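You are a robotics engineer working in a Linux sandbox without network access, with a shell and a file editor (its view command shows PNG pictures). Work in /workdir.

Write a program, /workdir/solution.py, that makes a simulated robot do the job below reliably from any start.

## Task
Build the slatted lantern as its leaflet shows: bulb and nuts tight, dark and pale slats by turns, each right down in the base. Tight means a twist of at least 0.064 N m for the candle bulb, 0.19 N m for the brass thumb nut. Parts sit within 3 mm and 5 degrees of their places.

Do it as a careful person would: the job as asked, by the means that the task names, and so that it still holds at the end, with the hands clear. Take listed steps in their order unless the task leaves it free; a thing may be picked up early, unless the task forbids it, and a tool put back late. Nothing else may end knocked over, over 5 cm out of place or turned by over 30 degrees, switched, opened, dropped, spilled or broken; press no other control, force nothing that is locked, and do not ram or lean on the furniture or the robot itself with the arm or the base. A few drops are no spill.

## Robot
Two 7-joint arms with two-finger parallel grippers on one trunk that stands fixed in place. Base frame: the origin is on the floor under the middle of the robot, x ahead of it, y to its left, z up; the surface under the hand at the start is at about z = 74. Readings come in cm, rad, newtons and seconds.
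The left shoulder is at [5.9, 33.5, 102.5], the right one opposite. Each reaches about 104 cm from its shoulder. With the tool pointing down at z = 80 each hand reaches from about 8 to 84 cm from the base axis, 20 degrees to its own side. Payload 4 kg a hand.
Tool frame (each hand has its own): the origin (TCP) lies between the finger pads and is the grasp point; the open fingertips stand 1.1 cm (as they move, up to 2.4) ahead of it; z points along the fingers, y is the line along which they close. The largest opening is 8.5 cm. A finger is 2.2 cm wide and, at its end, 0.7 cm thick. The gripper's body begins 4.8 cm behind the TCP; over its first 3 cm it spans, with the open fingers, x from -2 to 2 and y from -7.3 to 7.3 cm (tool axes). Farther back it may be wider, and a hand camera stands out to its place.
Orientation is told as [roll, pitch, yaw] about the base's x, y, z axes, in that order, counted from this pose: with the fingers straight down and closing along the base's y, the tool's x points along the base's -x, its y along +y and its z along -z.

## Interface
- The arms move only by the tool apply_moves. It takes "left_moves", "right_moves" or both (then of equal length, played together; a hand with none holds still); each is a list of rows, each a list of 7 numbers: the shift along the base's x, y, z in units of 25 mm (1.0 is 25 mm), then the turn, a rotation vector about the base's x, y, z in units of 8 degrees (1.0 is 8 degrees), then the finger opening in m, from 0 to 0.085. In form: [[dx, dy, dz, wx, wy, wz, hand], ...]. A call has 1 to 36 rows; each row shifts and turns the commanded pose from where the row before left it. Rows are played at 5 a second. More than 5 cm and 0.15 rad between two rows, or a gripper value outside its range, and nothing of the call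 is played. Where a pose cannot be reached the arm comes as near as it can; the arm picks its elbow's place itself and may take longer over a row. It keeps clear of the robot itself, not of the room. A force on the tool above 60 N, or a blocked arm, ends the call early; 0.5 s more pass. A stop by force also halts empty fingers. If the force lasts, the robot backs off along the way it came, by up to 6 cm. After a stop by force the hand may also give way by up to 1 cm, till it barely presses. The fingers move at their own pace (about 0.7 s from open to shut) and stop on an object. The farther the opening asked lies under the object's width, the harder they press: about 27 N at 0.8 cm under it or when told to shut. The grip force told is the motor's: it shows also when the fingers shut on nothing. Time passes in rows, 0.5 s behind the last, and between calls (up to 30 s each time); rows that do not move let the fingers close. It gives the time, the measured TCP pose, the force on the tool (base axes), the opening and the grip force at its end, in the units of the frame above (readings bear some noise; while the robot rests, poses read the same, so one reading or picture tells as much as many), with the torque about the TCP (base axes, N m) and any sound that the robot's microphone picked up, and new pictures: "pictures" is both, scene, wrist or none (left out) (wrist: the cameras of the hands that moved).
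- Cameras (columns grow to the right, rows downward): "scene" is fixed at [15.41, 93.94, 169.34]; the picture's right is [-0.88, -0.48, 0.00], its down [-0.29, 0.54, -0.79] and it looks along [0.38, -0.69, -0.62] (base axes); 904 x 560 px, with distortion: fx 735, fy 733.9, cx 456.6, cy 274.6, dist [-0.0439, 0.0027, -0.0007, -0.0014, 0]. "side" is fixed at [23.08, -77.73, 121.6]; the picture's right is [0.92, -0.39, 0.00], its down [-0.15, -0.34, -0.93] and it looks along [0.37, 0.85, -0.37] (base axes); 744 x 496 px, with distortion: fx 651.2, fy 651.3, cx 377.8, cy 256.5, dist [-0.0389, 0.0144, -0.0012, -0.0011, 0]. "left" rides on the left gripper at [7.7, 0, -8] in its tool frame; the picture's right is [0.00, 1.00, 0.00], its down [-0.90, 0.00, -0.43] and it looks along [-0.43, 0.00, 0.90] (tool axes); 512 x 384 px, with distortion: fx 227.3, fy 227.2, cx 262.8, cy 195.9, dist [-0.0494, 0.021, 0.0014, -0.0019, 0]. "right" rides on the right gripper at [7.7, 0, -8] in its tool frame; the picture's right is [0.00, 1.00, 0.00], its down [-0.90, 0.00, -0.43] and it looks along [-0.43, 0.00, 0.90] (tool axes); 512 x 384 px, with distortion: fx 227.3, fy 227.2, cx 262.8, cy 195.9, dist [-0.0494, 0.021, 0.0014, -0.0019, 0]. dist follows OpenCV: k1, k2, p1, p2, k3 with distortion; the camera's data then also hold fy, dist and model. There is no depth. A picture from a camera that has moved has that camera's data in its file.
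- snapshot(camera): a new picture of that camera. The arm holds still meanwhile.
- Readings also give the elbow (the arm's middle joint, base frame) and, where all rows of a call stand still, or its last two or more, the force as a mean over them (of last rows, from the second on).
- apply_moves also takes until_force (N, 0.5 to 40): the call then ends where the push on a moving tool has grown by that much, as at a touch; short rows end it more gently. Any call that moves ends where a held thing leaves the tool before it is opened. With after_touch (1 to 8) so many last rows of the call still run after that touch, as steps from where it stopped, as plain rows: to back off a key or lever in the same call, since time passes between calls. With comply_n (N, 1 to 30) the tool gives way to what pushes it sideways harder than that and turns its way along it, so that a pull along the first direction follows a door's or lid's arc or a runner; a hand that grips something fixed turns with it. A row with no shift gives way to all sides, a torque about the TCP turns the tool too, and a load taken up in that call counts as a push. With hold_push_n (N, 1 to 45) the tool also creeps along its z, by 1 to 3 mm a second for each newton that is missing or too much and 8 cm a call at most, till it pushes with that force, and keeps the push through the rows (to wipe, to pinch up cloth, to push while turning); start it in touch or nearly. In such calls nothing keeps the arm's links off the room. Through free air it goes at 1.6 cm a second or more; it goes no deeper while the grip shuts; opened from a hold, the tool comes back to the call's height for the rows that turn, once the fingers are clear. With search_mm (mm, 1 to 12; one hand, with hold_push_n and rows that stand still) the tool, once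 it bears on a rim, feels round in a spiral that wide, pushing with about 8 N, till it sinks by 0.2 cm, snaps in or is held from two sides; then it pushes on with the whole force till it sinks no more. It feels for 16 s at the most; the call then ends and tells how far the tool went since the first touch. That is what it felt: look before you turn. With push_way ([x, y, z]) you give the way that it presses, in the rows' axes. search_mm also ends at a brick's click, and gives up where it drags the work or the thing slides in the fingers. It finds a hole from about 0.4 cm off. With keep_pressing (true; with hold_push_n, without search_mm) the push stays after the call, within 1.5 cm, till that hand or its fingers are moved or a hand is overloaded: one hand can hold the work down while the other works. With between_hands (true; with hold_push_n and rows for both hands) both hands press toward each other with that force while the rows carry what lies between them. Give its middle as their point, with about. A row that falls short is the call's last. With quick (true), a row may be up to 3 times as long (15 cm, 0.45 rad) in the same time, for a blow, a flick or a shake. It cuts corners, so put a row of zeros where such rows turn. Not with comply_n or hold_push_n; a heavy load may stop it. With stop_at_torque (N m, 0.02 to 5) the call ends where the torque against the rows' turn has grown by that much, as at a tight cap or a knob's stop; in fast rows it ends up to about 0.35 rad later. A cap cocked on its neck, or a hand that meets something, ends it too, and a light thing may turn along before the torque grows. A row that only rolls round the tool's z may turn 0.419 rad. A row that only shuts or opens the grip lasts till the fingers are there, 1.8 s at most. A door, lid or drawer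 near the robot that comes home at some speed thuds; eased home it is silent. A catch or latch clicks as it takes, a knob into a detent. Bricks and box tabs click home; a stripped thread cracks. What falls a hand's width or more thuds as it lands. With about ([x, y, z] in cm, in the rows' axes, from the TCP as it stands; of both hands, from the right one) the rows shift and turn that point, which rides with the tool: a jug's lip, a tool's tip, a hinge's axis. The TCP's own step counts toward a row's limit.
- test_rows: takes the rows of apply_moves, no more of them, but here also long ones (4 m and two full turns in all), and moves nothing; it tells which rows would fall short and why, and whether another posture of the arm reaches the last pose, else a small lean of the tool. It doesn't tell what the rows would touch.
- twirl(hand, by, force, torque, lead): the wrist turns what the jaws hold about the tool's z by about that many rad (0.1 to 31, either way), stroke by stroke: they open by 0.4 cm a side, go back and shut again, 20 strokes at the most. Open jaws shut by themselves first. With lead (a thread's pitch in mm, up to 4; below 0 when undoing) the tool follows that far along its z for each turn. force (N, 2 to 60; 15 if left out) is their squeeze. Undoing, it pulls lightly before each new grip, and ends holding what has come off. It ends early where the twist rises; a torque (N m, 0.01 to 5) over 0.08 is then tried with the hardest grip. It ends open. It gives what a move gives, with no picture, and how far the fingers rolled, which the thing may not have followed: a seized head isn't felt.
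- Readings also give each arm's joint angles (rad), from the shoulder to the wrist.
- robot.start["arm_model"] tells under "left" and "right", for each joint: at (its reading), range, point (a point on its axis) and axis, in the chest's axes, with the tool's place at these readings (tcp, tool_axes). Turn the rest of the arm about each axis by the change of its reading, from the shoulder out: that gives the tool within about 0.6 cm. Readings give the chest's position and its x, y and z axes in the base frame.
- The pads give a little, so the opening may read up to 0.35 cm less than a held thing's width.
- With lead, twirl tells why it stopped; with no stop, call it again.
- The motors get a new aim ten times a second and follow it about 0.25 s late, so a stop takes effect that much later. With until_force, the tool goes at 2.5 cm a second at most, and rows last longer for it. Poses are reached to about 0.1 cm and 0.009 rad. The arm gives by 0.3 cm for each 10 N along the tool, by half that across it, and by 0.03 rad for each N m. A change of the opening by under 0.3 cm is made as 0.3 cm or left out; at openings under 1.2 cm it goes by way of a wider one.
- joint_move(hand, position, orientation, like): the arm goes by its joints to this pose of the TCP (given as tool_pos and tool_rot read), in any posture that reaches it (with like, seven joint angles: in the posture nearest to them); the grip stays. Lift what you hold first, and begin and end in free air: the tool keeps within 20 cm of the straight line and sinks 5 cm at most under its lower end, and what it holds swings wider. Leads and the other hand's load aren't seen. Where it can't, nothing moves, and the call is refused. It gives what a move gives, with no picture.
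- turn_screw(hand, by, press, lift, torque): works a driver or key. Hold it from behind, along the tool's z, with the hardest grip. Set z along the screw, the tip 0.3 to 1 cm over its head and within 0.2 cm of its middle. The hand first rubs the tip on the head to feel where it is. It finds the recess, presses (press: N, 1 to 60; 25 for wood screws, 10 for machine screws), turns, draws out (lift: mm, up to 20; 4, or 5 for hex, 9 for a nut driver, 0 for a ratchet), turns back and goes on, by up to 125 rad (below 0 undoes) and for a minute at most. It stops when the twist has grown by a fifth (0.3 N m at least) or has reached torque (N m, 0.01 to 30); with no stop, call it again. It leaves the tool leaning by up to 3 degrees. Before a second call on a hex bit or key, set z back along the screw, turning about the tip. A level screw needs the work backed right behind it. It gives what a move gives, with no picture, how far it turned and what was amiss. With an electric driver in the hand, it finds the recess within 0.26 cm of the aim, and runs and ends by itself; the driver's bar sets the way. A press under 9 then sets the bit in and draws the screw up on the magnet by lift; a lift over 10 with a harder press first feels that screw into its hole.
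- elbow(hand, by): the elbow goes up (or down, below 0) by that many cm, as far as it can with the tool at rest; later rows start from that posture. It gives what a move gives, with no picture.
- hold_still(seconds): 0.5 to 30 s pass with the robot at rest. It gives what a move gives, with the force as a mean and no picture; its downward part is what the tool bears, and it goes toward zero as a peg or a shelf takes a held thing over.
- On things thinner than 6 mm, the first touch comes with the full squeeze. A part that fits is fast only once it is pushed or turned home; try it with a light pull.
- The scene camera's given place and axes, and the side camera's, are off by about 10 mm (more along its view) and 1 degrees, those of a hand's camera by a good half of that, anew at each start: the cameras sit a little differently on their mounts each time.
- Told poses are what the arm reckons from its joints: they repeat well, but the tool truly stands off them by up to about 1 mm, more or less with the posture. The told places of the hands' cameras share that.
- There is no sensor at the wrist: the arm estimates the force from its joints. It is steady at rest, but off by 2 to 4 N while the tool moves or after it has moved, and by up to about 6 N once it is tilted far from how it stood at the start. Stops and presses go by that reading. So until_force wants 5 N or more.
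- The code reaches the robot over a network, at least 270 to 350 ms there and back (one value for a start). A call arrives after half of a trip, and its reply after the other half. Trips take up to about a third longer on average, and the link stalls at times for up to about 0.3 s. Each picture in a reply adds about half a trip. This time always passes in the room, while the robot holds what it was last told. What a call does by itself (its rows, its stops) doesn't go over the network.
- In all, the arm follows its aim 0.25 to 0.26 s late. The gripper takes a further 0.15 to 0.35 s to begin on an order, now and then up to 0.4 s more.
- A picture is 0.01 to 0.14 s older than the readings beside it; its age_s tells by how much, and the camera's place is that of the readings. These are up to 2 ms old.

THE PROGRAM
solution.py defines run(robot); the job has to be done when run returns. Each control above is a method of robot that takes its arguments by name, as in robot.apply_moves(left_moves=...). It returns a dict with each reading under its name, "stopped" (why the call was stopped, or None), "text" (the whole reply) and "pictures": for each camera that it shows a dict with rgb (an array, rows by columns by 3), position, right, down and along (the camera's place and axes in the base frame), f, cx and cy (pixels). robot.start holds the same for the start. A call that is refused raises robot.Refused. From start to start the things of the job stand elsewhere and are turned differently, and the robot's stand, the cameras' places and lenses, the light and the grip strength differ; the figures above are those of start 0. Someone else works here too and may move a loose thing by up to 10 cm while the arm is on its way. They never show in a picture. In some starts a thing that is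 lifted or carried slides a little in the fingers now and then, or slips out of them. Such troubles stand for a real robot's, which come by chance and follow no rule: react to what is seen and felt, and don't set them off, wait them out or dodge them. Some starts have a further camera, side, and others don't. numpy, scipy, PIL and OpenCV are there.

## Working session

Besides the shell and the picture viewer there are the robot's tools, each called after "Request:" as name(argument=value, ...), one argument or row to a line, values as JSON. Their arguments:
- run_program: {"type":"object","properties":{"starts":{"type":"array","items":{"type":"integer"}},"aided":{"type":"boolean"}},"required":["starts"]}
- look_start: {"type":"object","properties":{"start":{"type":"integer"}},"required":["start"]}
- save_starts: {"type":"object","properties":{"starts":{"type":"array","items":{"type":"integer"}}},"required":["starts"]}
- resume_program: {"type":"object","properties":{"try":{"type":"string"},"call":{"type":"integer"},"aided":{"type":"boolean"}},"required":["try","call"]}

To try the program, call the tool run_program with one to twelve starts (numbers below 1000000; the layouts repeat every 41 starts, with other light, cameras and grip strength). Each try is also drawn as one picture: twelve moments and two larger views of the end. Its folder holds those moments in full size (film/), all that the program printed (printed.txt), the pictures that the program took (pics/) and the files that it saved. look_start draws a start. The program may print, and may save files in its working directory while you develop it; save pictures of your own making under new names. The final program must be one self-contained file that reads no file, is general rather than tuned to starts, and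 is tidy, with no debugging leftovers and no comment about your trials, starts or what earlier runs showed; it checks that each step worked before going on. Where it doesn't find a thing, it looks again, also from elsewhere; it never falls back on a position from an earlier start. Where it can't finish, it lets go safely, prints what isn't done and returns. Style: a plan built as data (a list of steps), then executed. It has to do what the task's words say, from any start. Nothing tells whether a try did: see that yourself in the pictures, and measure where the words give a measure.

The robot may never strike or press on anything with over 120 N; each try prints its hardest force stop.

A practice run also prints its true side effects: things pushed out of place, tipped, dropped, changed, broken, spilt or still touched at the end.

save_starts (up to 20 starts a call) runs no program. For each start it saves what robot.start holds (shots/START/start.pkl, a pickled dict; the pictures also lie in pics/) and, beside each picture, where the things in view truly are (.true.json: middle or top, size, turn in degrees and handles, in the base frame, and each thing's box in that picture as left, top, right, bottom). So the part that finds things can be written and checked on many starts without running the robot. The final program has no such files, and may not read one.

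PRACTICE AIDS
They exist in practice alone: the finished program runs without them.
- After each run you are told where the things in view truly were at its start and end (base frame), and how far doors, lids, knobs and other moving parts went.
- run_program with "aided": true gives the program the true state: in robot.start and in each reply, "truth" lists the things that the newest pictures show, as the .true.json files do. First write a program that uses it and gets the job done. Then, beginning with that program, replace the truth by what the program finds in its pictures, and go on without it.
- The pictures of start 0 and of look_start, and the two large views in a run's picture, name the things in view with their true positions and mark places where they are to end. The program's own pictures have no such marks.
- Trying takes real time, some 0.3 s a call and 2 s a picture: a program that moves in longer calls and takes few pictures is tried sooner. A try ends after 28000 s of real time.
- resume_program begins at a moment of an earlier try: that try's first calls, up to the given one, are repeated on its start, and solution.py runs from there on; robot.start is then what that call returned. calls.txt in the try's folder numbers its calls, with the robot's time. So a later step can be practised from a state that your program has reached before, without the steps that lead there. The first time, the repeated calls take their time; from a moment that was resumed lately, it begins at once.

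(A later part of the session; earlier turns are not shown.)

```bash
cd /workdir; cat dev/src/c_kit.py dev/src/d_plan.py dev/mk.sh
```

```text
# ----------------------------------------------------------------------------------------------
# The kit. A part's frame has its origin in the middle of its foot and z along its axis; the
# lantern's frame has its origin in the middle of the base's top face.
# ----------------------------------------------------------------------------------------------

PITCH = 5.8                                 # rods and slots stand this far from the middle
BASE_HEIGHT, SOCKET_TOP, ROD_TIP = 2.4, 3.0, 14.8
FRAME_FOOT, FRAME_TOP = 13.0, 14.0
MAT_THICKNESS = 1.0
QUARTERS = [turn(k * math.pi / 2 * Z) for k in range(4)]
CORNERS = [(q @ (PITCH, PITCH, 0))[:2] for q in QUARTERS]


@dataclass(eq=False)
class Kind:
    name: str
    height: float
    width: float                            # between the fingers
    hold: tuple                             # height of the grip, and how far the fingertips pass it
    solids: list
    spins: int = 24                         # turns about its axis that leave it the same
    leans: tuple = (0, 10, 20, 30, 45, -10, -20, -30, -45)

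    @lru_cache(None)
    def skin(self):
        return np.vstack([solid.skin(0.8) for solid in self.solids])


SLAT_SOLIDS = [box((-1.2, 1.2), (-0.25, 0.25), (0, 15.5)), box((-1.6, 1.6), (-0.25, 0.25), (15.5, 17.7))]
SLAT_LEANS = (15, 25, 35, 45, 55, 62, 70)
COLLAR = Kind("brass collar", 1.4, 5.7, (0.9, 0.75), [rod(2.85, 0, 1.4)])
BULB = Kind("candle bulb", 8.6, 3.5, (5.3, 1.1), [rod(0.68, 0, 2.3), rod(1.75, 2.0, 8.6, form="egg")])
SHADE = Kind("opal shade", 11.0, 5.0, (9.8, 1.2), [rod(2.5, 0, 11)])
SLEEVE = Kind("corner sleeve", 13.0, 1.6, (11.8, 1.2), [rod(0.8, 0, 13)], leans=(0, 10, 20, 30, 40, 50))
FRAME = Kind("top frame", 1.0, 3.5, (0.5, 1.0), [box((4, 7.5), (-7.5, 4), (0, 1)).at(pose(axes=q)) for q in QUARTERS], 4,
             (0, 10, 20, 30, -10, -20, -30))
NUT = Kind("thumb nut", 1.2, 2.6, (0.8, 0.65), [rod(1.3, 0, 1.2)])
DARK_SLAT = Kind("dark slat", 17.7, 0.5, (17.1, 1.1), SLAT_SOLIDS, 2, SLAT_LEANS)
PALE_SLAT = Kind("pale slat", 17.7, 0.5, (17.1, 1.1), SLAT_SOLIDS, 2, SLAT_LEANS)
SLATS = (DARK_SLAT, PALE_SLAT)

BASE_SOLIDS = ([box((-7.5, 7.5), (-7.5, 7.5), (-BASE_HEIGHT, 0)), rod(1.2, 0, SOCKET_TOP)]
               + [box((7.5, 8.7), (-4.2, 4.2), (-BASE_HEIGHT, -1.2)).at(pose(axes=q)) for q in QUARTERS]
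               + [rod(0.3, 0, ROD_TIP, x, y) for x, y in CORNERS])


@dataclass(eq=False)
class Part:
    kind: Kind
    place: np.ndarray
    fitted: bool = False

    def solids(self):
        return [solid.at(self.place) for solid in self.kind.solids]

    def middle(self):
        return carry(self.place, (0, 0, self.kind.height / 2))


@dataclass
class Hold:
    """A part in a hand, with its pose in the tool's frame."""
    part: Part
    offset: np.ndarray


@dataclass
class Bench:
    """All that is known about the things on the table."""
    lantern: np.ndarray = None
    parts: list = field(default_factory=list)
    fixtures: list = field(default_factory=list)

    def solids(self, without=None):
        return (self.fixtures + [solid.at(self.lantern) for solid in BASE_SOLIDS]
                + [solid for part in self.parts if part is not without for solid in part.solids()])

    def loose(self, *kinds):
        return [part for part in self.parts if part.kind in kinds and not part.fitted]

    def floor(self):
        return self.lantern[2, 3] - BASE_HEIGHT

    def ceiling(self):
        """The height above which the way is free."""
        return self.floor() + 20.0


# ----------------------------------------------------------------------------------------------
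# Choosing grips and ways
# ----------------------------------------------------------------------------------------------

def grips(kind, leans=None):
    """The ways to hold a kind of part, as pairs of a lean and the tool's pose in the part's frame."""
    height, depth = kind.hold
    for lean in np.array(leans or kind.leans) * DEG:
        axes = facing(0, lean)
        tip = height * Z + depth * axes[:, 2]
        if kind is not FRAME:
            tip[2] = max(tip[2], 0.17 + 1.1 * abs(math.sin(lean)))
        for side in (-5.75, 5.75) if kind is FRAME else (0,):
            yield lean, pose(tip + side * Y - fingertip(kind.width) * axes[:, 2], axes)


def spins(kind, place):
    """The poses in which a part is the same as at a place; one of them has its y axis level."""
    if kind.spins > 4:
        axis = place[:3, 2]
        side = unit(np.cross(Z, axis)) if tilt(place) > 3 * DEG else unit(np.cross(axis, X))
        place = pose(place[:3, 3], np.column_stack([np.cross(side, axis), side, axis]))
    return [place @ pose(axes=turn(2 * math.pi * k / kind.spins * Z)) for k in range(kind.spins)]


def room_along(path, opening, solids, held=None, cap=1.5):
    """The least room that the hand, and what it holds, has along a path."""
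    points, margins = hand_skin(round(opening, 1))
    if held is not None:
        load = carry(held.offset, held.part.kind.skin())
        points, margins = np.vstack([points, load]), np.concatenate([margins, np.full(len(load), 0.1)])
    least = cap
    for first in range(0, len(path), 4):
        least = min(least, clearance(np.array([carry(p, points) for p in path[first:first + 4]]), margins, solids, cap))
        if least < -0.5:
            break
    return least


def rise_needed(tool, ceiling, held=None):
    lowest = carry(tool, hand_skin(WIDEST / 2)[0])[:, 2].min()
    if held is not None:
        lowest = min(lowest, carry(tool @ held.offset, held.part.kind.skin())[:, 2].min())
    return max(ceiling - lowest, 0.0)


def column(arm, foot, straight, rise, step=2.0):
    """Poses from a pose upward: upright as far as straight, then leaning as the reach demands."""
    heights = np.unique(np.concatenate([np.linspace(0, straight, math.ceil(straight / step) + 1),
                                        np.linspace(straight, max(rise, straight), math.ceil(abs(rise - straight) / step) + 1)]))
    return [shifted(foot, h * Z) if h <= straight else arm.within_reach(shifted(foot, h * Z)) for h in heights]


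def room_cost(room):
    return math.inf if room < 0 else 0.6 * (1.5 - room) ** 2


def column_cost(arm, bench, foot, straight, opening, held, bound=math.inf):
    """What it costs to come down onto a pose and to leave it again; infinite where it cannot be done."""
    strain = max(arm.strain(foot), arm.strain(shifted(foot, straight * Z)))
    cost = 1.5 * strain ** 2
    if strain > 1 or cost >= bound:
        return math.inf
    solids = bench.solids(held.part)
    flat = [s for s in solids if s.extent()[1][2] < carry(foot @ held.offset, held.part.kind.skin())[:, 2].min() + 0.4]
    tall = [s for s in solids if not any(s is f for f in flat)]
    if room_along([foot], opening, solids, cap=0.1) < 0:
        return math.inf
    path = column(arm, foot, straight, rise_needed(foot, bench.ceiling(), held))
    cost += 0.3 * max(arm.strain(p) for p in path[::3]) ** 2 + gap_between(path[0], path[-1])[1]
    free = [p for p in path if p[2, 3] - foot[2, 3] > straight]
    return cost + room_cost(min(room_along(path, opening, tall), room_along(free, opening, tall, held)))


@dataclass
class Transfer:
    """How a part gets from where it lies to a place."""
    arm: Arm
    held: Hold
    pick: np.ndarray
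    put: np.ndarray
    cost: float


def pick_opening(kind):
    return min(kind.width + 1.8, WIDEST)


def draw_out(kind):
    """How far a part is lifted straight up from where it was kept."""
    return 3.4 if kind in SLATS else 2.0


def best_transfer(arms, bench, parts, places, straight, leans=None, extra_cost=None):
    """The cheapest way to take one of the parts to one of the places, or None."""
    best = None
    kind = parts[0].kind
    for arm, (lean, grip) in product(arms, list(grips(kind, leans))):
        bound = best.cost if best else math.inf
        base = 0.5 * abs(lean) + (0.6 if lean < 0 else 0)
        cheapest = []
        for poses, lift, opening in (([(parts[0], s) for place in places for s in spins(kind, place)], straight, kind.width + 0.9),
                                     ([(part, s) for part in parts for s in spins(kind, part.place)], draw_out(kind), pick_opening(kind))):
            choice = None
            for part, place in sorted(poses, key=lambda item: arm.strain(item[1] @ grip)):
                tool = place @ grip
                limit = min(bound - base, choice[0] if choice else math.inf)
                more = 0.1 * abs(arm.wrist_joints(tool)[1] - 2.0) + (extra_cost(arm, tool, bool(cheapest)) if extra_cost else 0)
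                cost = more + column_cost(arm, bench, tool, lift, opening, Hold(part, inverse(grip)), limit - more)
                if cost < limit:
                    choice = cost, part, tool
            if choice is None:
                break
            base += choice[0]
            cheapest.append(choice)
        else:
            (_, _, put), (_, part, pick) = cheapest
            best = Transfer(arm, Hold(part, inverse(grip)), pick, put, base)
    return best


def route(arm, goal, solids, ceiling):
    """A free path from where the arm stands to a pose, or None."""
    start, best = arm.aim, (0.0, None)

    def raised(p, extra):
        return arm.within_reach(shifted(p, (rise_needed(p, ceiling + extra, arm.held)) * Z))

    def drawn_in(p):
        inward = (arm.shoulder + (42, 0, 0) - p[:3, 3]) * (1, 0.5, 0)
        return arm.within_reach(shifted(p, inward))

    high = raised(start, 3), raised(goal, 3)
    for stops in ([], [raised(start, 0), raised(goal, 0)], high, [high[0], drawn_in(high[0]), drawn_in(high[1]), high[1]],
                  [raised(start, 9), raised(goal, 9)], [drawn_in(start), drawn_in(high[0]), drawn_in(high[1]), high[1]]):
        stops = [start, *stops, goal]
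        legs = [arm.sweep(a, b) for a, b in zip(stops, stops[1:]) if max(gap_between(a, b)) > 1e-4]
        if any(leg is None for leg in legs):
            continue
        path = [p for leg in legs for p in leg] or [goal]
        if min(arm.stretch(p) for p in path) < NEAR_REACH - 1:
            continue
        dense = [p for a, b in zip([start] + path, path) for p in line(a, b, 1.6, 0.1)]
        ends = min(room_along([p], max(arm.grip, arm.opening), solids, arm.held) for p in (start, goal))
        room = room_along(dense, max(arm.grip, arm.opening), solids, arm.held)
        if room >= min(1.2, ends) - 0.05:
            return path
        if room > best[0]:
            best = room, path
    return best[1]

#!/bin/bash
# mk.sh files... : src + files -> solution.py
cd /workdir/dev; cat src/[a-d]_*.py "$@" > ../solution.py
```

```bash
cd /workdir; cat dev/truthbench.py dev/exp_common.py dev/e3.py dev/t2.py dev/cam.py dev/vt.py dev/ba.py
```

```text
KINDS={k.name:k for k in (COLLAR,BULB,SHADE,SLEEVE,FRAME,DARK_SLAT,PALE_SLAT)}
def truth_bench(things,nuts=()):
    dy=[t for t in things if t['name']=='top frame'][0]['centre'][1]-33
    b=Bench(pose((67,1+dy,77.6)))
    b.fixtures=[box((47,110),(-44.5+dy,46.5+dy),(60,74.2)),box((51,84),(-42+dy,44+dy),(74,75.2)),
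        box((53.8,58.2),(-39+dy,-19+dy),(75,78.3)),box((62.8,67.2),(-39+dy,-19+dy),(75,78.3)),box((59.5,63.5),(-15.5+dy,-11.5+dy),(75,77)),
        bar((87,1+dy,73.5),(102,1+dy,101),1,21)]
    for t in things:
        k=KINDS[t['name']]; c=np.array(t['centre'])
        R=turn(t['yaw']*DEG*Z)
        if t['tilt']>5: R=turn(t['yaw']*DEG*Z)@turn(t['tilt']*DEG*Y)
        b.parts.append(Part(k,pose(c-R[:,2]*k.height/2,R)))
    for n in nuts: b.parts.append(Part(NUT,pose(n)))
    return b
import time, pickle
np.set_printoptions(precision=2,suppress=True,linewidth=200)
def desc(T):
    s,y=swing_and_yaw(T[:3,:3]); return f'{T[:3,3].round(2)} yaw {y/DEG:.0f} lean {length(s)/DEG:.0f}'
def say(a,tag=''):
    d,an=gap_between(a.tool,a.aim)
    print(f"{tag:12s} {a.side[0]} t={a.reply['time']} {desc(a.tool)} err {d:.2f} {an/DEG:.2f} f {a.force} tq {a.torque} op {a.opening} sq {a.squeeze} q {a.joints[[2,3,5,6]]} {a.reply['stopped'] or ''}",flush=True)
def extra(rep):
    return ' | '.join(l for l in rep['text'].split('\n') if not l.startswith(('left_','right_','time','chest')))
def travel(arm,other,bench,goal):
    path=route(arm,goal,bench.solids(arm.held.part if arm.held else None)+other.solids(),bench.ceiling())
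    if path is None: raise Trouble('no route')
    r=arm.follow(path)
    if r: print('travel:',r,extra(arm.reply))
def park_pose(arm,bench):
    return pose((40,arm.sign*42,104),facing(arm.sign*20*DEG,10*DEG))
def watch_pose(arm,bench):
    c=bench.lantern[:3,3]
    return pose(c+(-17,arm.sign*21,24),facing(-arm.sign*40*DEG+ (0),15*DEG))
def pick(tr,other,bench):
    arm=tr.arm;k=tr.held.part.kind
    col=column(arm,tr.pick,draw_out(k),rise_needed(tr.pick,bench.ceiling(),tr.held))
    arm.grip=pick_opening(k)
    travel(arm,other,bench,col[-1]); arm.follow(col[::-1][1:-2]); arm.robot.snapshot(camera=arm.side)
    arm.nudge(tr.pick,1.0); say(arm,'at pick')
    arm.set_grip(k.width-0.9); say(arm,'gripped'); arm.held=tr.held
    arm.follow(col[1:]); say(arm,'lifted')
def put(tr,other,bench,straight,release=True):
    arm=tr.arm;k=tr.held.part.kind
    col=column(arm,tr.put,straight,rise_needed(tr.put,bench.ceiling(),tr.held))
    hover=shifted(tr.put,straight*Z)
    travel(arm,other,bench,col[-1]); arm.follow([p for p in col[::-1] if p[2,3]>=hover[2,3]-1e-6]); say(arm,'hover')
    arm.robot.snapshot(camera=arm.side)
    for off in [(0,0),(.1,0),(-.1,0),(0,.1),(0,-.1),(.15,.15),(-.15,.15),(-.15,-.15),(.15,-.15)]:
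        arm.nudge(shifted(hover,(*off,0)))
        arm.nudge(shifted(tr.put,(*off,-0.4)),0.5,until_force=6); say(arm,f'down {off}'); print('   ',extra(arm.reply))
        if arm.tool[2,3]<tr.put[2,3]+(1.2 if k is BULB else 0.4): break
    tr.held.part.place=arm.tool@tr.held.offset; tr.held.part.fitted=True
    if release:
        arm.set_grip(k.width+0.9); arm.held=None; arm.robot.snapshot(camera=arm.side)
        col=column(arm,arm.aim,3,rise_needed(arm.aim,bench.ceiling()))
        arm.follow(col[1:]); say(arm,'left')
def truth_of(arm,name):
    print('   truth',[(t['centre'],t['yaw'],t['tilt']) for t in arm.robot.snapshot(camera=arm.side)['truth'] if t['name']==name])
def run(robot):
    L,R=arms=[Arm(robot,'left'),Arm(robot,'right')]
    b=truth_bench(robot.start['truth']); oth={L:R,R:L}
    t0=time.time()
    for a in arms: travel(a,oth[a],b,park_pose(a,b))
    steps=[(COLLAR,pose(),3.5),(BULB,pose((0,0,1)),2.5),(SHADE,pose((0,0,.2)),10)]+[(SLEEVE,pose((*c,0)),15.4) for c in CORNERS]+[(FRAME,pose((0,0,13)),2.4)]
    last=None
    for k,pl,st in steps:
        print('==',k.name,'real',round(time.time()-t0))
        tr=best_transfer(arms,b,b.loose(k),[b.lantern@pl],st)
        a=tr.arm
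        if last not in (None,a): travel(last,a,b,park_pose(last,b))
        last=a
        pick(tr,oth[a],b); put(tr,oth[a],b,st)
        truth_of(a,k.name)
        if k is BULB:
            z=tr.held.part.place[2,3]+5.3-1.1+2.35
            goal=pose((67,1,z),facing(-60*DEG,0))
            a.grip=4.6
            col=column(a,goal,4,rise_needed(goal,b.ceiling())); travel(a,oth[a],b,col[-1]); a.follow(col[::-1][1:]); say(a,'over bulb')
            for i in range(4):
                a.read(robot.twirl(hand=a.side,by=6.28*2,force=15,torque=0.1,lead=2.8)); a.aim=a.tool.copy(); a.grip=a.opening
                say(a,'twirl'); print('   ',extra(a.reply)); truth_of(a,k.name)
                if 'twist' in extra(a.reply) or a.reply['stopped']: break
            a.set_grip(4.6)
            a.follow(column(a,a.aim,4,rise_needed(a.aim,b.ceiling()))[1:])
    travel(last,oth[last],b,park_pose(last,b))
    print('real',round(time.time()-t0))
    pickle.dump([(p.kind.name,p.place,p.fitted) for p in b.parts],open('/workdir/dev/state4.pkl','wb'))
import pickle,sys,json,glob,time
for f in sorted(glob.glob('src/[a-d]_*.py')): exec(open(f).read())
exec(open('truthbench.py').read())
def things(s):
    th={}
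    for f in glob.glob(f'/workdir/shots/{s}/pics/*.true.json'):
        for t in json.load(open(f))['things']: th[(t['name'],tuple(t['centre']))]=t
    return list(th.values())
def desc(T):
    s,y=swing_and_yaw(T[:3,:3]); return f'{T[:3,3].round(1)} yaw {y/DEG:.0f} lean {length(s)/DEG:.0f}'
for s in map(int,sys.argv[1:]):
    class R: start=pickle.load(open(f'../shots/{s}/start.pkl','rb'))
    arms=[Arm(R,'left'),Arm(R,'right')]
    b=truth_bench(things(s))
    steps=[(COLLAR,pose(),3.5),(BULB,pose((0,0,1)),2.5),(SHADE,pose((0,0,.2)),10)]+[(SLEEVE,pose((*c,0)),15.4) for c in CORNERS]+[(FRAME,pose((0,0,13)),2.4)]
    for k,sg in((DARK_SLAT,-1),(PALE_SLAT,1)):
        steps+=[(k,pose(axes=q)@pose((5.8,sg*1.9,-1.5),QUARTERS[1]),16.1) for q in QUARTERS]
    print('start',s,b.lantern[:3,3])
    for k,pl,st in steps:
        t0=time.time()
        tr=best_transfer(arms,b,b.loose(k),[b.lantern@pl],st)
        if tr is None: print(k.name,pl[:3,3].round(1),'NONE'); p=b.loose(k)[0]
        else:
            p=tr.held.part; print(f'{k.name:14s}',tr.arm.side[0],f'{tr.cost:.2f}',desc(tr.pick),'->',desc(tr.put),f'{time.time()-t0:.1f}s')
        p.place=b.lantern@pl; p.fitted=True
import json, numpy as np, cv2
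from PIL import Image
from scipy.spatial.transform import Rotation as Rot
class Cam:
    def __init__(s, d, rgb=None, delta=None):
        s.d=d; s.rgb=rgb if rgb is not None else d.get('rgb')
        s.p0=np.array(d['position'],float); M=np.array([d['right'],d['down'],d['along']],float).T
        u,_,v=np.linalg.svd(M); s.R0=u@v
        s.fx=d['f']; s.fy=d.get('fy',d['f']); s.cx=d['cx']; s.cy=d['cy']; s.dist=np.array(d.get('dist',np.zeros(5)),float)
        s.K=np.array([[s.fx,0,s.cx],[0,s.fy,s.cy],[0,0,1]])
        s.set(np.zeros(6) if delta is None else delta)
    def set(s,dl):
        s.p=s.p0+s.R0@dl[:3]; s.R=s.R0@Rot.from_rotvec(dl[3:6]).as_matrix(); return s
    def proj(s,P):
        q=(np.asarray(P,float)-s.p)@s.R; x=q[...,0]/q[...,2]; y=q[...,1]/q[...,2]
        k1,k2,p1,p2,k3=s.dist; r2=x*x+y*y; f=1+r2*(k1+r2*(k2+r2*k3))
        return np.stack([s.fx*(x*f+2*p1*x*y+p2*(r2+2*x*x))+s.cx, s.fy*(y*f+p1*(r2+2*y*y)+2*p2*x*y)+s.cy],-1)
    def ray(s,uv):
        uv=np.asarray(uv,float); n=cv2.undistortPointsIter(uv.reshape(-1,1,2),s.K,s.dist,None,None,(3,30,1e-9)).reshape(-1,2)
        d=np.c_[n,np.ones(len(n))]@s.R.T
        return (d/np.linalg.norm(d,axis=1,keepdims=True)).reshape(uv.shape[:-1]+(3,))
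    def plane(s,uv,z):
        d=s.ray(uv); return s.p+d*((z-s.p[2])/d[...,2])[...,None]
    def rect(s,o,a,b,w,h,res):
        u,v=np.meshgrid(np.arange(int(w/res))*res,np.arange(int(h/res))*res)
        P=np.array(o,float)+u[...,None]*np.array(a,float)+v[...,None]*np.array(b,float)
        uv=s.proj(P).astype(np.float32)
        return cv2.remap(s.rgb,uv[...,0],uv[...,1],cv2.INTER_CUBIC)
def load(f,delta=None):
    f=f.replace('.png','').replace('.json','')
    return Cam(json.load(open(f+'.json')),np.array(Image.open(f+'.png').convert('RGB')),delta)
def tri(cams,uvs):
    A=np.zeros((3,3));b=np.zeros(3)
    for c,uv in zip(cams,uvs):
        d=c.ray(np.array(uv,float)); M=np.eye(3)-np.outer(d,d); A+=M; b+=M@c.p
    return np.linalg.solve(A,b)
from cam import *
from PIL import ImageDraw
def grid(c,o,a,b,w,h,res=0.01,lab=None):
    o=np.array(o,float);a=np.array(a,float);b=np.array(b,float)
    im=Image.fromarray(c.rect(o,a,b,w,h,res)); d=ImageDraw.Draw(im)
    ia=np.argmax(abs(a)); ib=np.argmax(abs(b))
    for k in np.arange(0,w+.01,0.5):
        d.line([(k/res,0),(k/res,10)],fill='red')
        if k%1==0:d.text((k/res+2,10),f'{(o+a*k)[ia]:.1f}',fill='red')
    for k in np.arange(0,h+.01,0.5):
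        d.line([(0,k/res),(10,k/res)],fill='red')
        if k%1==0:d.text((11,k/res),f'{(o+b*k)[ib]:.1f}',fill='red')
    return im
def top(c,x,y,z,r,res=0.01): return grid(c,(x-r,y-r,z),(0,1,0),(1,0,0),2*r,2*r,res)
def sheet(ims,out,cols):
    w=max(i.width for i in ims);h=max(i.height for i in ims)
    W=Image.new('RGB',(cols*w,((len(ims)+cols-1)//cols)*h))
    for k,i in enumerate(ims):W.paste(i,((k%cols)*w,(k//cols)*h))
    W.save(out)
import glob,sys,itertools
from cam import *
from scipy.optimize import least_squares
def calib(files):
    cams=[load(f) for f in files]
    sift=cv2.SIFT_create(contrastThreshold=0.02)
    F=[]
    for c in cams:
        g=cv2.resize(cv2.cvtColor(c.rgb,cv2.COLOR_RGB2GRAY),None,fx=2,fy=2,interpolation=cv2.INTER_CUBIC)
        k,d=sift.detectAndCompute(g,None); F.append(((np.array([x.pt for x in k])+0.25)/2-0.5+0.0,d))
    bf=cv2.BFMatcher(); M=[]
    def epi(a,b,ua,ub):
        da=a.ray(ua);db=b.ray(ub);t=b.p-a.p
        n=np.cross(t,da);n/=np.linalg.norm(n,axis=1,keepdims=True); return (n*db).sum(1)*227
    for i,j in itertools.combinations(range(len(cams)),2):
        if np.linalg.norm(cams[i].p-cams[j].p)<3: continue
        m=[x[0] for x in bf.knnMatch(F[i][1],F[j][1],k=2) if x[0].distance<0.7*x[1].distance]
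        if len(m)<8: continue
        ua=F[i][0][[x.queryIdx for x in m]];ub=F[j][0][[x.trainIdx for x in m]]
        ok=(np.linalg.norm(ua-ub,axis=1)>3)&(abs(epi(cams[i],cams[j],ua,ub))<10)
        if ok.sum()>5: M.append((i,j,ua[ok],ub[ok]))
    def res(x):
        for c in cams:c.set(x)
        return np.concatenate([epi(cams[i],cams[j],a,b) for i,j,a,b in M])
    x=np.zeros(6)
    for s in (2,0.5,0.3): x=least_squares(res,x,loss='cauchy',f_scale=s,x_scale=[1,1,1,.02,.02,.02]).x
    r=res(x);print(len(r),np.median(abs(r)),x[:3],np.degrees(x[3:]))
    return x
if __name__=='__main__':
    for side in('left','right'):
        x=calib(sorted(glob.glob(f'../runs/00[34]_start4/pics/*_{side}.png')))
        np.save(f'd4_{side}.npy',x)
```

View /workdir/start0/pics/000_scene.png

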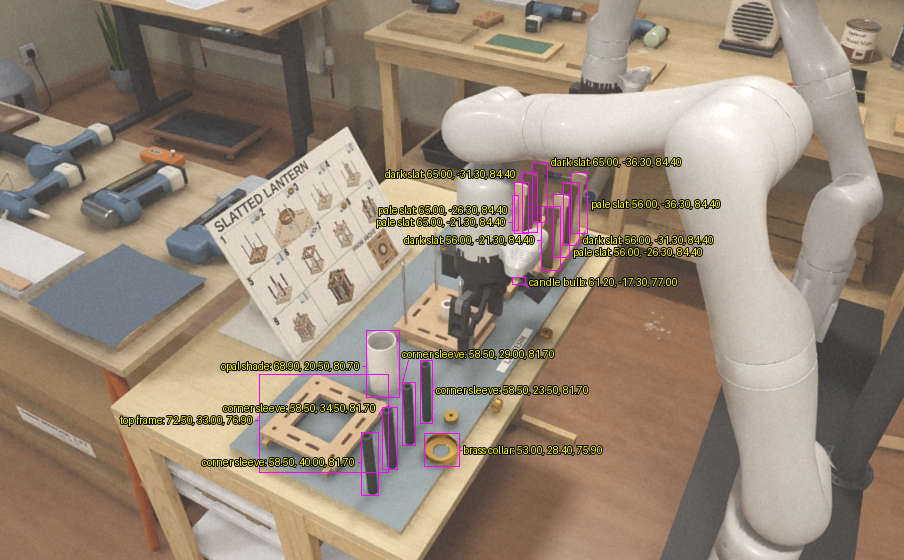

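```bash
cd /workdir; ls runs/003_start4/pics/*.png runs/004_start4/pics/*.png runs/005_start4/pics/*.png | tr '\n' ' '; ls v; cat dev/mont.py; cat runs/005_start4/printed.txt | head -120
```

```text
runs/003_start4/pics/000_left.png runs/003_start4/pics/000_right.png runs/003_start4/pics/000_scene.png runs/003_start4/pics/000_side.png runs/003_start4/pics/006_left.png runs/003_start4/pics/011_left.png runs/003_start4/pics/015_left.png runs/003_start4/pics/020_left.png runs/003_start4/pics/025_left.png runs/003_start4/pics/030_left.png runs/003_start4/pics/035_left.png runs/003_start4/pics/039_left.png runs/003_start4/pics/045_left.png runs/003_start4/pics/050_left.png runs/003_start4/pics/055_left.png runs/003_start4/pics/060_left.png runs/003_start4/pics/067_right.png runs/003_start4/pics/072_right.png runs/003_start4/pics/077_right.png runs/004_start4/pics/000_left.png runs/004_start4/pics/000_right.png runs/004_start4/pics/000_scene.png runs/004_start4/pics/000_side.png runs/004_start4/pics/006_left.png runs/004_start4/pics/011_left.png runs/004_start4/pics/016_left.png runs/004_start4/pics/021_left.png runs/004_start4/pics/026_left.png runs/004_start4/pics/031_left.png runs/004_start4/pics/036_left.png runs/004_start4/pics/040_left.png runs/004_start4/pics/045_left.png runs/004_start4/pics/050_left.png runs/004_start4/pics/055_left.png runs/004_start4/pics/060_left.png runs/004_start4/pics/065_left.png runs/004_start4/pics/070_left.png runs/004_start4/pics/077_left.png runs/004_start4/pics/078_side.png runs/004_start4/pics/083_left.png runs/004_start4/pics/084_side.png runs/004_start4/pics/089_left.png runs/004_start4/pics/090_side.png runs/004_start4/pics/095_left.png runs/004_start4/pics/096_side.png runs/004_start4/pics/102_right.png runs/004_start4/pics/107_right.png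 runs/004_start4/pics/112_right.png runs/004_start4/pics/117_right.png runs/004_start4/pics/121_right.png runs/004_start4/pics/126_right.png runs/004_start4/pics/131_right.png runs/004_start4/pics/136_right.png runs/005_start4/pics/000_left.png runs/005_start4/pics/000_right.png runs/005_start4/pics/000_scene.png runs/005_start4/pics/000_side.png runs/005_start4/pics/007_left.png runs/005_start4/pics/015_left.png runs/005_start4/pics/020_left.png runs/005_start4/pics/022_left.png runs/005_start4/pics/029_right.png runs/005_start4/pics/037_right.png runs/005_start4/pics/042_right.png runs/005_start4/pics/044_right.png runs/005_start4/pics/050_right.png runs/005_start4/pics/053_right.png runs/005_start4/pics/060_left.png runs/005_start4/pics/067_left.png runs/005_start4/pics/072_left.png runs/005_start4/pics/074_left.png runs/005_start4/pics/078_left.png runs/005_start4/pics/085_left.png runs/005_start4/pics/092_left.png runs/005_start4/pics/094_left.png runs/005_start4/pics/097_left.png runs/005_start4/pics/104_left.png runs/005_start4/pics/109_left.png runs/005_start4/pics/111_left.png runs/005_start4/pics/114_left.png runs/005_start4/pics/121_left.png runs/005_start4/pics/143_left.png runs/005_start4/pics/145_left.png runs/005_start4/pics/148_left.png runs/005_start4/pics/156_left.png runs/005_start4/pics/161_left.png runs/005_start4/pics/163_left.png a.png
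b.png
side0.png
side12.png
side24.png
side36.png
import sys
from PIL import Image, ImageDraw
def mont(files,out,cols=3,scale=1.0,crop=None):
    ims=[Image.open(f).convert('RGB') for f in files]
    if crop: ims=[i.crop(crop) for i in ims]
    w=int(max(i.width for i in ims)*scale);h=int(max(i.height for i in ims)*scale)
    W=Image.new('RGB',(cols*w,((len(ims)+cols-1)//cols)*h))
    for k,(i,f) in enumerate(zip(ims,files)):
        i=i.resize((int(i.width*scale),int(i.height*scale)),Image.LANCZOS)
        ImageDraw.Draw(i).text((3,3),'/'.join(f.split('/')[-3:]).replace('/pics',''),fill=(255,255,0))
        W.paste(i,((k%cols)*w,(k//cols)*h))
    W.save(out)
if __name__=='__main__':
    a=sys.argv[1:]; crop=None
    if a[0].startswith('c='): crop=tuple(int(x) for x in a.pop(0)[2:].split(','))
    mont(a[3:],a[0],int(a[1]),float(a[2]),crop)
== brass collar real 4
at pick      l t=16.2 [75.79 16.87 77.52] yaw 15 lean 10 err 0.10 0.31 f [ 0.  -0.9 -0.9] tq [ 0.21 -0.21  0.02] op 7.53 sq 0.2 q [-0.4   0.84  1.06  2.38] 
gripped      l t=18.3 [75.75 16.89 77.47] yaw 15 lean 10 err 0.08 0.35 f [-0.2 -0.7 -0.7] tq [ 0.18 -0.18 -0.02] op 5.63 sq 25.2 q [-0.4   0.84  1.06  2.38] 
lifted       l t=21.5 [75.82 16.96 97.56] yaw 15 lean 10 err 0.03 0.12 f [-0.7 -0.2 -0.9] tq [ 0.1  -0.2   0.03] op 5.63 sq 25.3 q [-0.43  0.45  1.55  2.52] 
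hover        l t=26.6 [66.85  1.   83.36] yaw -0 lean 10 err 0.06 0.14 f [ 0.5 -0.7 -1.2] tq [0.04 0.01 0.15] op 5.63 sq 25.3 q [-0.44  0.97  1.09  2.36] 
down (0, 0)  l t=30.8 [66.84  1.01 79.85] yaw -0 lean 10 err 0.00 0.00 f [-0.2 -0.7  0.3] tq [ 0.14 -0.09  0.12] op 5.63 sq 25.2 q [-0.42  1.    1.02  2.34] stopped in row 8 (left hand): the force on the tool changed by as much as was asked; the commanded pose now lies on the row's line, as far along as the tool got
    left joints allow a turn about the tool's z of: [0.873, -6.109] | stopped in row 8 (left hand): the force on the tool changed by as much as was asked; the commanded pose now lies on the row's line, as far along as the tool got
left         l t=35.6 [66.8   0.99 97.6 ] yaw -0 lean 10 err 0.06 0.31 f [-0.1 -1.  -0.5] tq [ 0.21 -0.11  0.07] op 6.55 sq 0.0 q [-0.47  0.7   1.44  2.46] 
   truth [([67.1, 1.0, 78.3], -104.0, 0)]
== candle bulb real 43
at pick      r t=50.4 [ 61.39 -13.39  82.  ] yaw -45 lean 10 err 0.10 0.05 f [-0.1 -0.5  2.4] tq [ 0.07 -0.08 -0.12] op 5.32 sq 0.0 q [-0.42  1.35  0.98  1.54] 
gripped      r t=53.1 [ 61.42 -13.35  81.99] yaw -45 lean 10 err 0.11 0.12 f [ 0.2 -2.   4.8] tq [ 0.13 -0.02 -0.13] op 3.44 sq 26.0 q [-0.42  1.35  0.99  1.54] 
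lifted       r t=56.0 [ 61.32 -13.24 101.68] yaw -45 lean 10 err 0.12 0.37 f [-0.2 -0.9 -0.9] tq [ 0.22  0.1  -0.19] op 3.44 sq 25.3 q [-0.49  1.03  1.45  1.72] 
hover        r t=61.1 [66.85  1.   87.68] yaw 0 lean 10 err 0.13 0.10 f [-0.3 -1.1  0.9] tq [ 0.1   0.04 -0.15] op 3.44 sq 24.8 q [-0.6   0.84  1.25  2.32] 
down (0, 0)  r t=64.6 [66.83  1.06 86.03] yaw 0 lean 10 err 0.00 0.00 f [-1.8 -1.4  1.7] tq [ 0.2  -0.14 -0.07] op 3.44 sq 25.1 q [-0.59  0.88  1.21  2.3 ] stopped in row 6 (right hand): the force on the tool changed by as much as was asked; the commanded pose now lies on the row's line, as far along as the tool got
    right joints allow a turn about the tool's z of: [5.934, -0.873] | stopped in row 6 (right hand): the force on the tool changed by as much as was asked; the commanded pose now lies on the row's line, as far along as the tool got
left         r t=68.9 [66.67  1.   97.58] yaw 0 lean 10 err 0.17 0.11 f [-0.2 -0.7 -0.2] tq [ 0.14 -0.08 -0.34] op 4.4 sq 0.1 q [-0.61  0.64  1.49  2.4 ] 
   truth [([66.9, 1.0, 83.9], -45.0, 0)]
over bulb    r t=74.2 [66.9   0.92 86.04] yaw -60 lean 0 err 0.15 0.39 f [ 0.2 -0.4  0.7] tq [ 0.05  0.02 -0.29] op 4.73 sq 0.0 q [-0.46  0.5   1.5   1.46] 
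twirl        r t=124.9 [66.9   1.03 85.52] yaw 120 lean 1 err 0.00 0.00 f [-0.4 -1.7  0.9] tq [ 0.13 -0.1  -0.07] op 5.12 sq 0.0 q [ 0.11  0.55  1.44 -1.52] 
    fingers rolled: 12.566 | strokes: 5
   truth [([66.9, 0.9, 83.3], -45.0, 0)]
twirl        r t=167.5 [66.91  0.99 85.27] yaw -174 lean 1 err 0.00 0.00 f [ 0.6 -1.6  0.8] tq [ 0.2   0.02 -0.21] op 5.12 sq 0.0 q [-0.03  0.57  1.42 -0.41] the twist at the wrist rose to the torque asked for
    fingers rolled: 5.952 | strokes: 4 | stopped: the twist at the wrist rose to the torque asked for
   truth [([66.9, 0.9, 83.0], -39.0, 0)]
== opal shade real 288
at pick      l t=186.6 [64.6  20.64 85.82] yaw -0 lean 20 err 0.20 0.53 f [ 1.  -1.5 -0.1] tq [0.37 0.06 0.19] op 6.89 sq 0.0 q [-0.37  1.61  0.6   2.41] 
gripped      l t=188.3 [64.62 20.67 85.85] yaw -0 lean 20 err 0.19 0.53 f [ 1.1 -1.2  0.1] tq [0.35 0.06 0.18] op 5.01 sq 21.4 q [-0.37  1.61  0.6   2.41] 
lifted       l t=191.3 [ 64.75  20.56 105.91] yaw -0 lean 20 err 0.17 0.26 f [-1.5 -0.7 -1.4] tq [ 0.14 -0.29 -0.06] op 5.01 sq 21.7 q [-0.54  1.26  1.13  2.63] 
hover        l t=195.4 [66.76  0.89 98.51] yaw -0 lean 20 err 0.15 0.24 f [ 0.8 -0.9 -0.3] tq [0.27 0.06 0.03] op 5.01 sq 21.0 q [-0.43  0.99  1.17  2.33] 
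down (0, 0)  l t=202.3 [66.71  0.98 88.56] yaw -0 lean 20 err 0.00 0.00 f [-0.5 -2.2  0.7] tq [0.43 0.   0.25] op 5.01 sq 21.0 q [-0.39  1.17  0.93  2.22] stopped in row 21 (left hand): the force on the tool changed by as much as was asked; the commanded pose now lies on the row's line, as far along as the tool got
    left joints allow a turn about the tool's z of: [1.047, -6.283] | stopped in row 21 (left hand): the force on the tool changed by as much as was asked; the commanded pose now lies on the row's line, as far along as the tool got
left         l t=206.3 [66.68  1.02 97.61] yaw -0 lean 20 err 0.06 0.11 f [-1.  -1.9 -1.2] tq [ 0.42 -0.31 -0.02] op 5.91 sq 0.1 q [-0.44  1.02  1.14  2.31] 
   truth [([67.1, 0.9, 83.4], 115.0, 0)]
== corner sleeve real 330
at pick      l t=214.7 [58.13 23.45 88.13] yaw 15 lean 20 err 0.08 0.47 f [-0.5  0.2  0.3] tq [ 0.08 -0.17  0.13] op 3.39 sq 0.1 q [-0.31  1.81  0.6   2.07] 
gripped      l t=216.1 [58.13 23.47 88.17] yaw 15 lean 20 err 0.10 0.45 f [-0.5  0.1  0.6] tq [ 0.09 -0.16  0.14] op 1.51 sq 21.9 q [-0.31  1.81  0.6   2.07] 
lifted       l t=219.0 [ 58.06  23.44 108.14] yaw 15 lean 20 err 0.06 0.23 f [ 0.7 -1.1 -1.5] tq [ 0.31 -0.13  0.06] op 1.51 sq 21.4 q [-0.48  1.43  1.15  2.38] 
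hover        l t=222.9 [ 72.34   7.01 105.97] yaw -15 lean 20 err 0.12 0.37 f [-0.4 -2.4  0.5] tq [ 0.37 -0.22  0.1 ] op 1.51 sq 21.2 q [-0.56  0.71  1.34  2.83] 
down (0, 0)  l t=226.4 [ 72.48   6.87 104.57] yaw -15 lean 20 err 0.00 0.00 f [-1.1 -2.2  0. ] tq [ 0.48 -0.34  0.19] op 1.51 sq 21.0 q [-0.56  0.73  1.32  2.82] stopped in row 6 (left hand): the force on the tool changed by as much as was asked; the commanded pose now lies on the row's line, as far along as the tool got
    left joints allow a turn about the tool's z of: [0.349, -6.283] | stopped in row 6 (left hand): the force on the tool changed by as much as was asked; the commanded pose now lies on the row's line, as far along as the tool got
down (0.1, 0) l t=235.1 [72.47  6.84 90.55] yaw -15 lean 20 err 0.00 0.00 f [-1.1 -0.9  1.3] tq [ 0.25 -0.15  0.05] op 1.51 sq 21.3 q [-0.52  1.07  0.94  2.7 ] stopped in row 32 (left hand): the force on the tool changed by as much as was asked; the commanded pose now lies on the row's line, as far along as the tool got
    left joints allow a turn about the tool's z of: [0.524, -6.283] | stopped in row 32 (left hand): the force on the tool changed by as much as was asked; the commanded pose now lies on the row's line, as far along as the tool got
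left         l t=239.6 [72.45  6.93 97.55] yaw -15 lean 20 err 0.14 0.00 f [-0.2 -1.4 -1.4] tq [ 0.4  -0.07  0.06] op 2.52 sq 0.0 q [-0.55  0.95  1.1   2.75] 
   truth [([58.5, 40.0, 81.7], -90.0, 0), ([58.5, 34.5, 81.7], -90.0, 0), ([58.5, 29.0, 81.7], -90.0, 0), ([72.7, 6.7, 84.1], -123.0, 0)]
== corner sleeve real 385
at pick      l t=248.3 [58.35 28.86 88.27] yaw 30 lean 10 err 0.16 0.45 f [-0.4 -0.3  0.7] tq [0.11 0.02 0.1 ] op 3.44 sq 0.1 q [-0.37  1.63  0.84  2.14] 
gripped      l t=249.7 [58.34 28.88 88.31] yaw 30 lean 10 err 0.15 0.45 f [-0.5 -0.3  1. ] tq [0.11 0.   0.09] op 1.57 sq 20.0 q [-0.37  1.63  0.84  2.14] 
lifted       l t=252.6 [ 58.2   29.02 108.16] yaw 30 lean 10 err 0.17 0.21 f [-0.4 -0.8 -1.1] tq [ 0.23 -0.09 -0.1 ] op 1.51 sq 19.9 q [-0.46  1.23  1.39  2.31] 
hover        l t=256.6 [ 60.84   6.86 105.87] yaw 15 lean 10 err 0.23 0.20 f [-0.5  0.  -0.5] tq [ 0.19 -0.1  -0.05] op 1.51 sq 20.3 q [-0.49  0.91  1.5   2.19] 
down (0, 0)  l t=265.6 [61.02  6.7  90.72] yaw 15 lean 10 err 0.00 0.00 f [-0.1 -0.7  2.3] tq [ 0.06 -0.16 -0.03] op 1.51 sq 19.9 q [-0.46  1.24  1.11  2.08] stopped in row 32 (left hand): the force on the tool changed by as much as was asked; the commanded pose now lies on the row's line, as far along as the tool got
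    left joints allow a turn about the tool's z of: [1.222, -6.109] | stopped in row 32 (left hand): the force on the tool changed by as much as was asked; the commanded pose now lies on the row's line, as far along as the tool got
left         l t=269.2 [60.95  6.76 97.53] yaw 15 lean 10 err 0.10 0.00 f [-0.9 -0.9 -0.6] tq [ 0.22 -0.37 -0.01] op 2.52 sq 0.1 q [-0.48  1.12  1.27  2.13] 
   truth [([58.5, 40.0, 81.7], -90.0, 0), ([58.5, 34.5, 81.7], -90.0, 0), ([61.1, 6.7, 84.1], -102.0, 0), ([72.7, 6.7, 84.1], -123.0, 0)]
== corner sleeve real 433
at pick      l t=278.6 [58.06 34.38 88.13] yaw 15 lean 20 err 0.11 0.24 f [-0.6 -0.3  0.5] tq [ 0.18 -0.16 -0.12] op 3.44 sq 0.3 q [-0.36  1.86  0.52  2.33] 
gripped      l t=280.1 [58.06 34.34 88.19] yaw 15 lean 20 err 0.13 0.08 f [ 0.2 -1.  -0.1] tq [ 0.3  -0.11 -0.11] op 1.51 sq 20.1 q [-0.37  1.86  0.53  2.33] 
lifted       l t=283.6 [ 58.18  34.45 108.22] yaw 15 lean 20 err 0.13 0.30 f [ 0.1 -0.3 -2.2] tq [ 0.36 -0.23 -0.17] op 1.51 sq 19.5 q [-0.57  1.47  1.09  2.63] 
hover        l t=288.9 [ 60.82  -4.78 105.89] yaw 0 lean 20 err 0.06 0.17 f [-1.2 -1.8  0. ] tq [ 0.36 -0.15  0.08] op 1.51 sq 19.4 q [-0.55  0.87  1.39  2.22] 
down (0, 0)  l t=292.4 [ 60.81  -4.81 104.58] yaw 0 lean 20 err 0.00 0.00 f [-0.6 -1.9  0. ] tq [ 0.2  -0.2   0.05] op 1.48 sq 18.2 q [-0.55  0.9   1.36  2.2 ] stopped in row 5 (left hand): the force on the tool changed by as much as was asked; the commanded pose now lies on the row's line, as far along as the tool got
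    left joints allow a turn about the tool's z of: [0.873, -5.76] | stopped in row 5 (left hand): the force on the tool changed by as much as was asked; the commanded pose now lies on the row's line, as far along as the tool got
down (0.1, 0) l t=295.4 [ 60.84  -4.79 104.51] yaw -0 lean 20 err 0.00 0.00 f [-0.2 -1.1 -0.7] tq [ 0.27 -0.2  -0.12] op 1.48 sq 18.3 q [-0.55  0.92  1.34  2.2 ] stopped in row 5 (left hand): the force on the tool changed by as much as was asked; the commanded pose now lies on the row's line, as far along as the tool got
    left joints allow a turn about the tool's z of: [0.873, -5.76] | stopped in row 5 (left hand): the force on the tool changed by as much as was asked; the commanded pose now lies on the row's line, as far along as the tool got
down (-0.1, 0) l t=298.1 [ 60.68  -4.86 105.47] yaw -0 lean 20 err 0.00 0.00 f [-1.4 -1.3  1.4] tq [ 0.26 -0.24  0.  ] op 1.48 sq 18.8 q [-0.54  0.88  1.39  2.21] stopped in row 4 (left hand): the force on the tool changed by as much as was asked; the commanded pose now lies on the row's line, as far along as the tool got
    left joints allow a turn about the tool's z of: [0.873, -5.76] | stopped in row 4 (left hand): the force on the tool changed by as much as was asked; the commanded pose now lies on the row's line, as far along as the tool got
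down (0, 0.1) l t=300.7 [ 60.83  -4.71 105.46] yaw 0 lean 20 err 0.00 0.00 f [ 0.1 -1.5  1.4] tq [ 0.36 -0.2   0.1 ] op 1.48 sq 19.1 q [-0.55  0.88  1.38  2.22] stopped in row 3 (left hand): the force on the tool changed by as much as was asked; the commanded pose now lies on the row's line, as far along as the tool got
    left joints allow a turn about the tool's z of: [0.873, -5.76] | stopped in row 3 (left hand): the force on the tool changed by as much as was asked; the commanded pose now lies on the row's line, as far along as the tool got
down (0, -0.1) l t=303.3 [ 60.77  -4.86 105.45] yaw 0 lean 20 err 0.00 0.00 f [-0.2 -1.3  0.7] tq [ 0.31 -0.08  0.13] op 1.48 sq 19.1 q [-0.55  0.89  1.37  2.21] stopped in row 4 (left hand): the force on the tool changed by as much as was asked; the commanded pose now lies on the row's line, as far along as the tool got
    left joints allow a turn about the tool's z of: [0.873, -5.76] | stopped in row 4 (left hand): the force on the tool changed by as much as was asked; the commanded pose now lies on the row's line, as far along as the tool got
down (0.15, 0.15) l t=306.0 [ 60.93  -4.64 105.43] yaw -0 lean 20 err 0.00 0.00 f [ 0.3 -0.7 -0.6] tq [ 0.15 -0.04  0.12] op 1.48 sq 19.0 q [-0.54  0.9   1.36  2.21] stopped in row 4 (left hand): the force on the tool changed by as much as was asked; the commanded pose now lies on the row's line, as far along as the tool got
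    left joints allow a turn about the tool's z of: [0.873, -5.76] | stopped in row 4 (left hand): the force on the tool changed by as much as was asked; the commanded pose now lies on the row's line, as far along as the tool got
down (-0.15, 0.15) l t=308.6 [ 60.65  -4.69 105.43] yaw 0 lean 20 err 0.00 0.00 f [ 0.4 -1.3 -1.1] tq [ 0.39 -0.21 -0.02] op 1.48 sq 18.3 q [-0.54  0.89  1.37  2.21] stopped in row 4 (left hand): the force on the tool changed by as much as was asked; the commanded pose now lies on the row's line, as far along as the tool got
    left joints allow a turn about the tool's z of: [0.873, -5.76] | stopped in row 4 (left hand): the force on the tool changed by as much as was asked; the commanded pose now lies on the row's line, as far along as the tool got
down (-0.15, -0.15) l t=311.2 [ 60.64  -4.88 105.43] yaw 0 lean 20 err 0.00 0.00 f [-0.4 -1.7 -0.4] tq [ 0.47 -0.1   0.11] op 1.48 sq 19.2 q [-0.54  0.88  1.38  2.21] stopped in row 4 (left hand): the force on the tool changed by as much as was asked; the commanded pose now lies on the row's line, as far along as the tool got
    left joints allow a turn about the tool's z of: [0.873, -5.76] | stopped in row 4 (left hand): the force on the tool changed by as much as was asked; the commanded pose now lies on the row's line, as far along as the tool got
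down (0.15, -0.15) l t=314.6 [ 60.96  -4.95 105.42] yaw 0 lean 20 err 0.00 0.00 f [ 0.3 -1.9  0.4] tq [ 0.37 -0.13  0.1 ] op 1.48 sq 18.9 q [-0.54  0.87  1.39  2.22] stopped in row 4 (left hand): the force on the tool changed by as much as was asked; the commanded pose now lies on the row's line, as far along as the tool got
    left joints allow a turn about the tool's z of: [0.873, -5.76] | stopped in row 4 (left hand): the force on the tool changed by as much as was asked; the commanded pose now lies on the row's line, as far along as the tool got
left         l t=317.8 [ 60.92  -4.96 108.41] yaw 0 lean 20 err 0.04 0.06 f [ 0.8 -1.3 -2.2] tq [ 0.36 -0.16  0.05] op 2.52 sq 0.0 q [-0.54  0.76  1.47  2.26] 
   truth [([58.5, 40.0, 81.7], -90.0, 0), ([44.9, -1.4, 0.7], 171.0, 90), ([61.1, 6.7, 84.1], -102.0, 0), ([72.7, 6.7, 84.1], -123.0, 0)]
== corner sleeve real 522
at pick      l t=328.1 [57.82 39.66 87.95] yaw 30 lean 40 err 0.02 0.18 f [ 0.9 -1.9  0.6] tq [0.39 0.07 0.07] op 3.39 sq 0.2 q [-0.16  2.15  0.48  0.81] 
gripped      l t=329.6 [57.84 39.67 87.93] yaw 30 lean 40 err 0.01 0.22 f [ 0.9 -1.5  0.4] tq [0.37 0.08 0.04] op 1.57 sq 20.5 q [-0.16  2.15  0.47  0.81] 
lifted       l t=332.4 [ 57.79  39.63 107.92] yaw 30 lean 40 err 0.04 0.46 f [ 0.6 -2.4 -1.6] tq [0.34 0.01 0.29] op 1.51 sq 21.0 q [-0.37  1.83  0.7   2.06] 
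hover        l t=345.1 [ 72.44  -4.28 105.67] yaw -75 lean 40 err 0.29 0.34 f [-1.4 -1.7 -0.1] tq [ 0.3  -0.29  0.23] op 1.51 sq 20.6 q [ 0.03  0.67  1.25 -2.  ] 
down (0, 0)  l t=353.9 [72.62 -4.04 90.31] yaw -75 lean 40 err 0.00 0.00 f [-1.  -1.4  4.5] tq [ 0.15 -0.25  0.18] op 1.51 sq 20.2 q [-0.04  0.97  0.93 -1.74] 
    left joints allow a turn about the tool's z of: [5.585, -1.396]
left         l t=357.7 [72.53 -4.   97.3 ] yaw -75 lean 40 err 0.31 0.51 f [-1.  -1.6 -1. ] tq [ 0.11 -0.26 -0.06] op 2.52 sq 0.0 q [ 0.    0.88  1.06 -1.85] 
   truth [([72.7, -4.9, 84.1], 167.0, 0), ([44.9, -1.4, 0.7], 171.0, 90), ([61.1, 6.7, 84.1], -102.0, 0), ([72.7, 6.7, 84.1], -123.0, 0)]
== top frame real 594
Traceback (most recent call last):
  File "solution.py", line 695, in run
    a=tr.arm
      ^^^^^^
AttributeError: 'NoneType' object has no attribute 'arm'
```

```bash
cd /workdir; python3 dev/mont.py v/a.png 3 1 runs/003_start4/pics/{006,011,015,020,025,030}_left.png runs/003_start4/pics/{067,072,077}_right.png; python3 dev/mont.py v/b.png 3 1 runs/005_start4/pics/{007,015,060,067,078,085,104,121,156}_left.png
```

```text
(no output)
```

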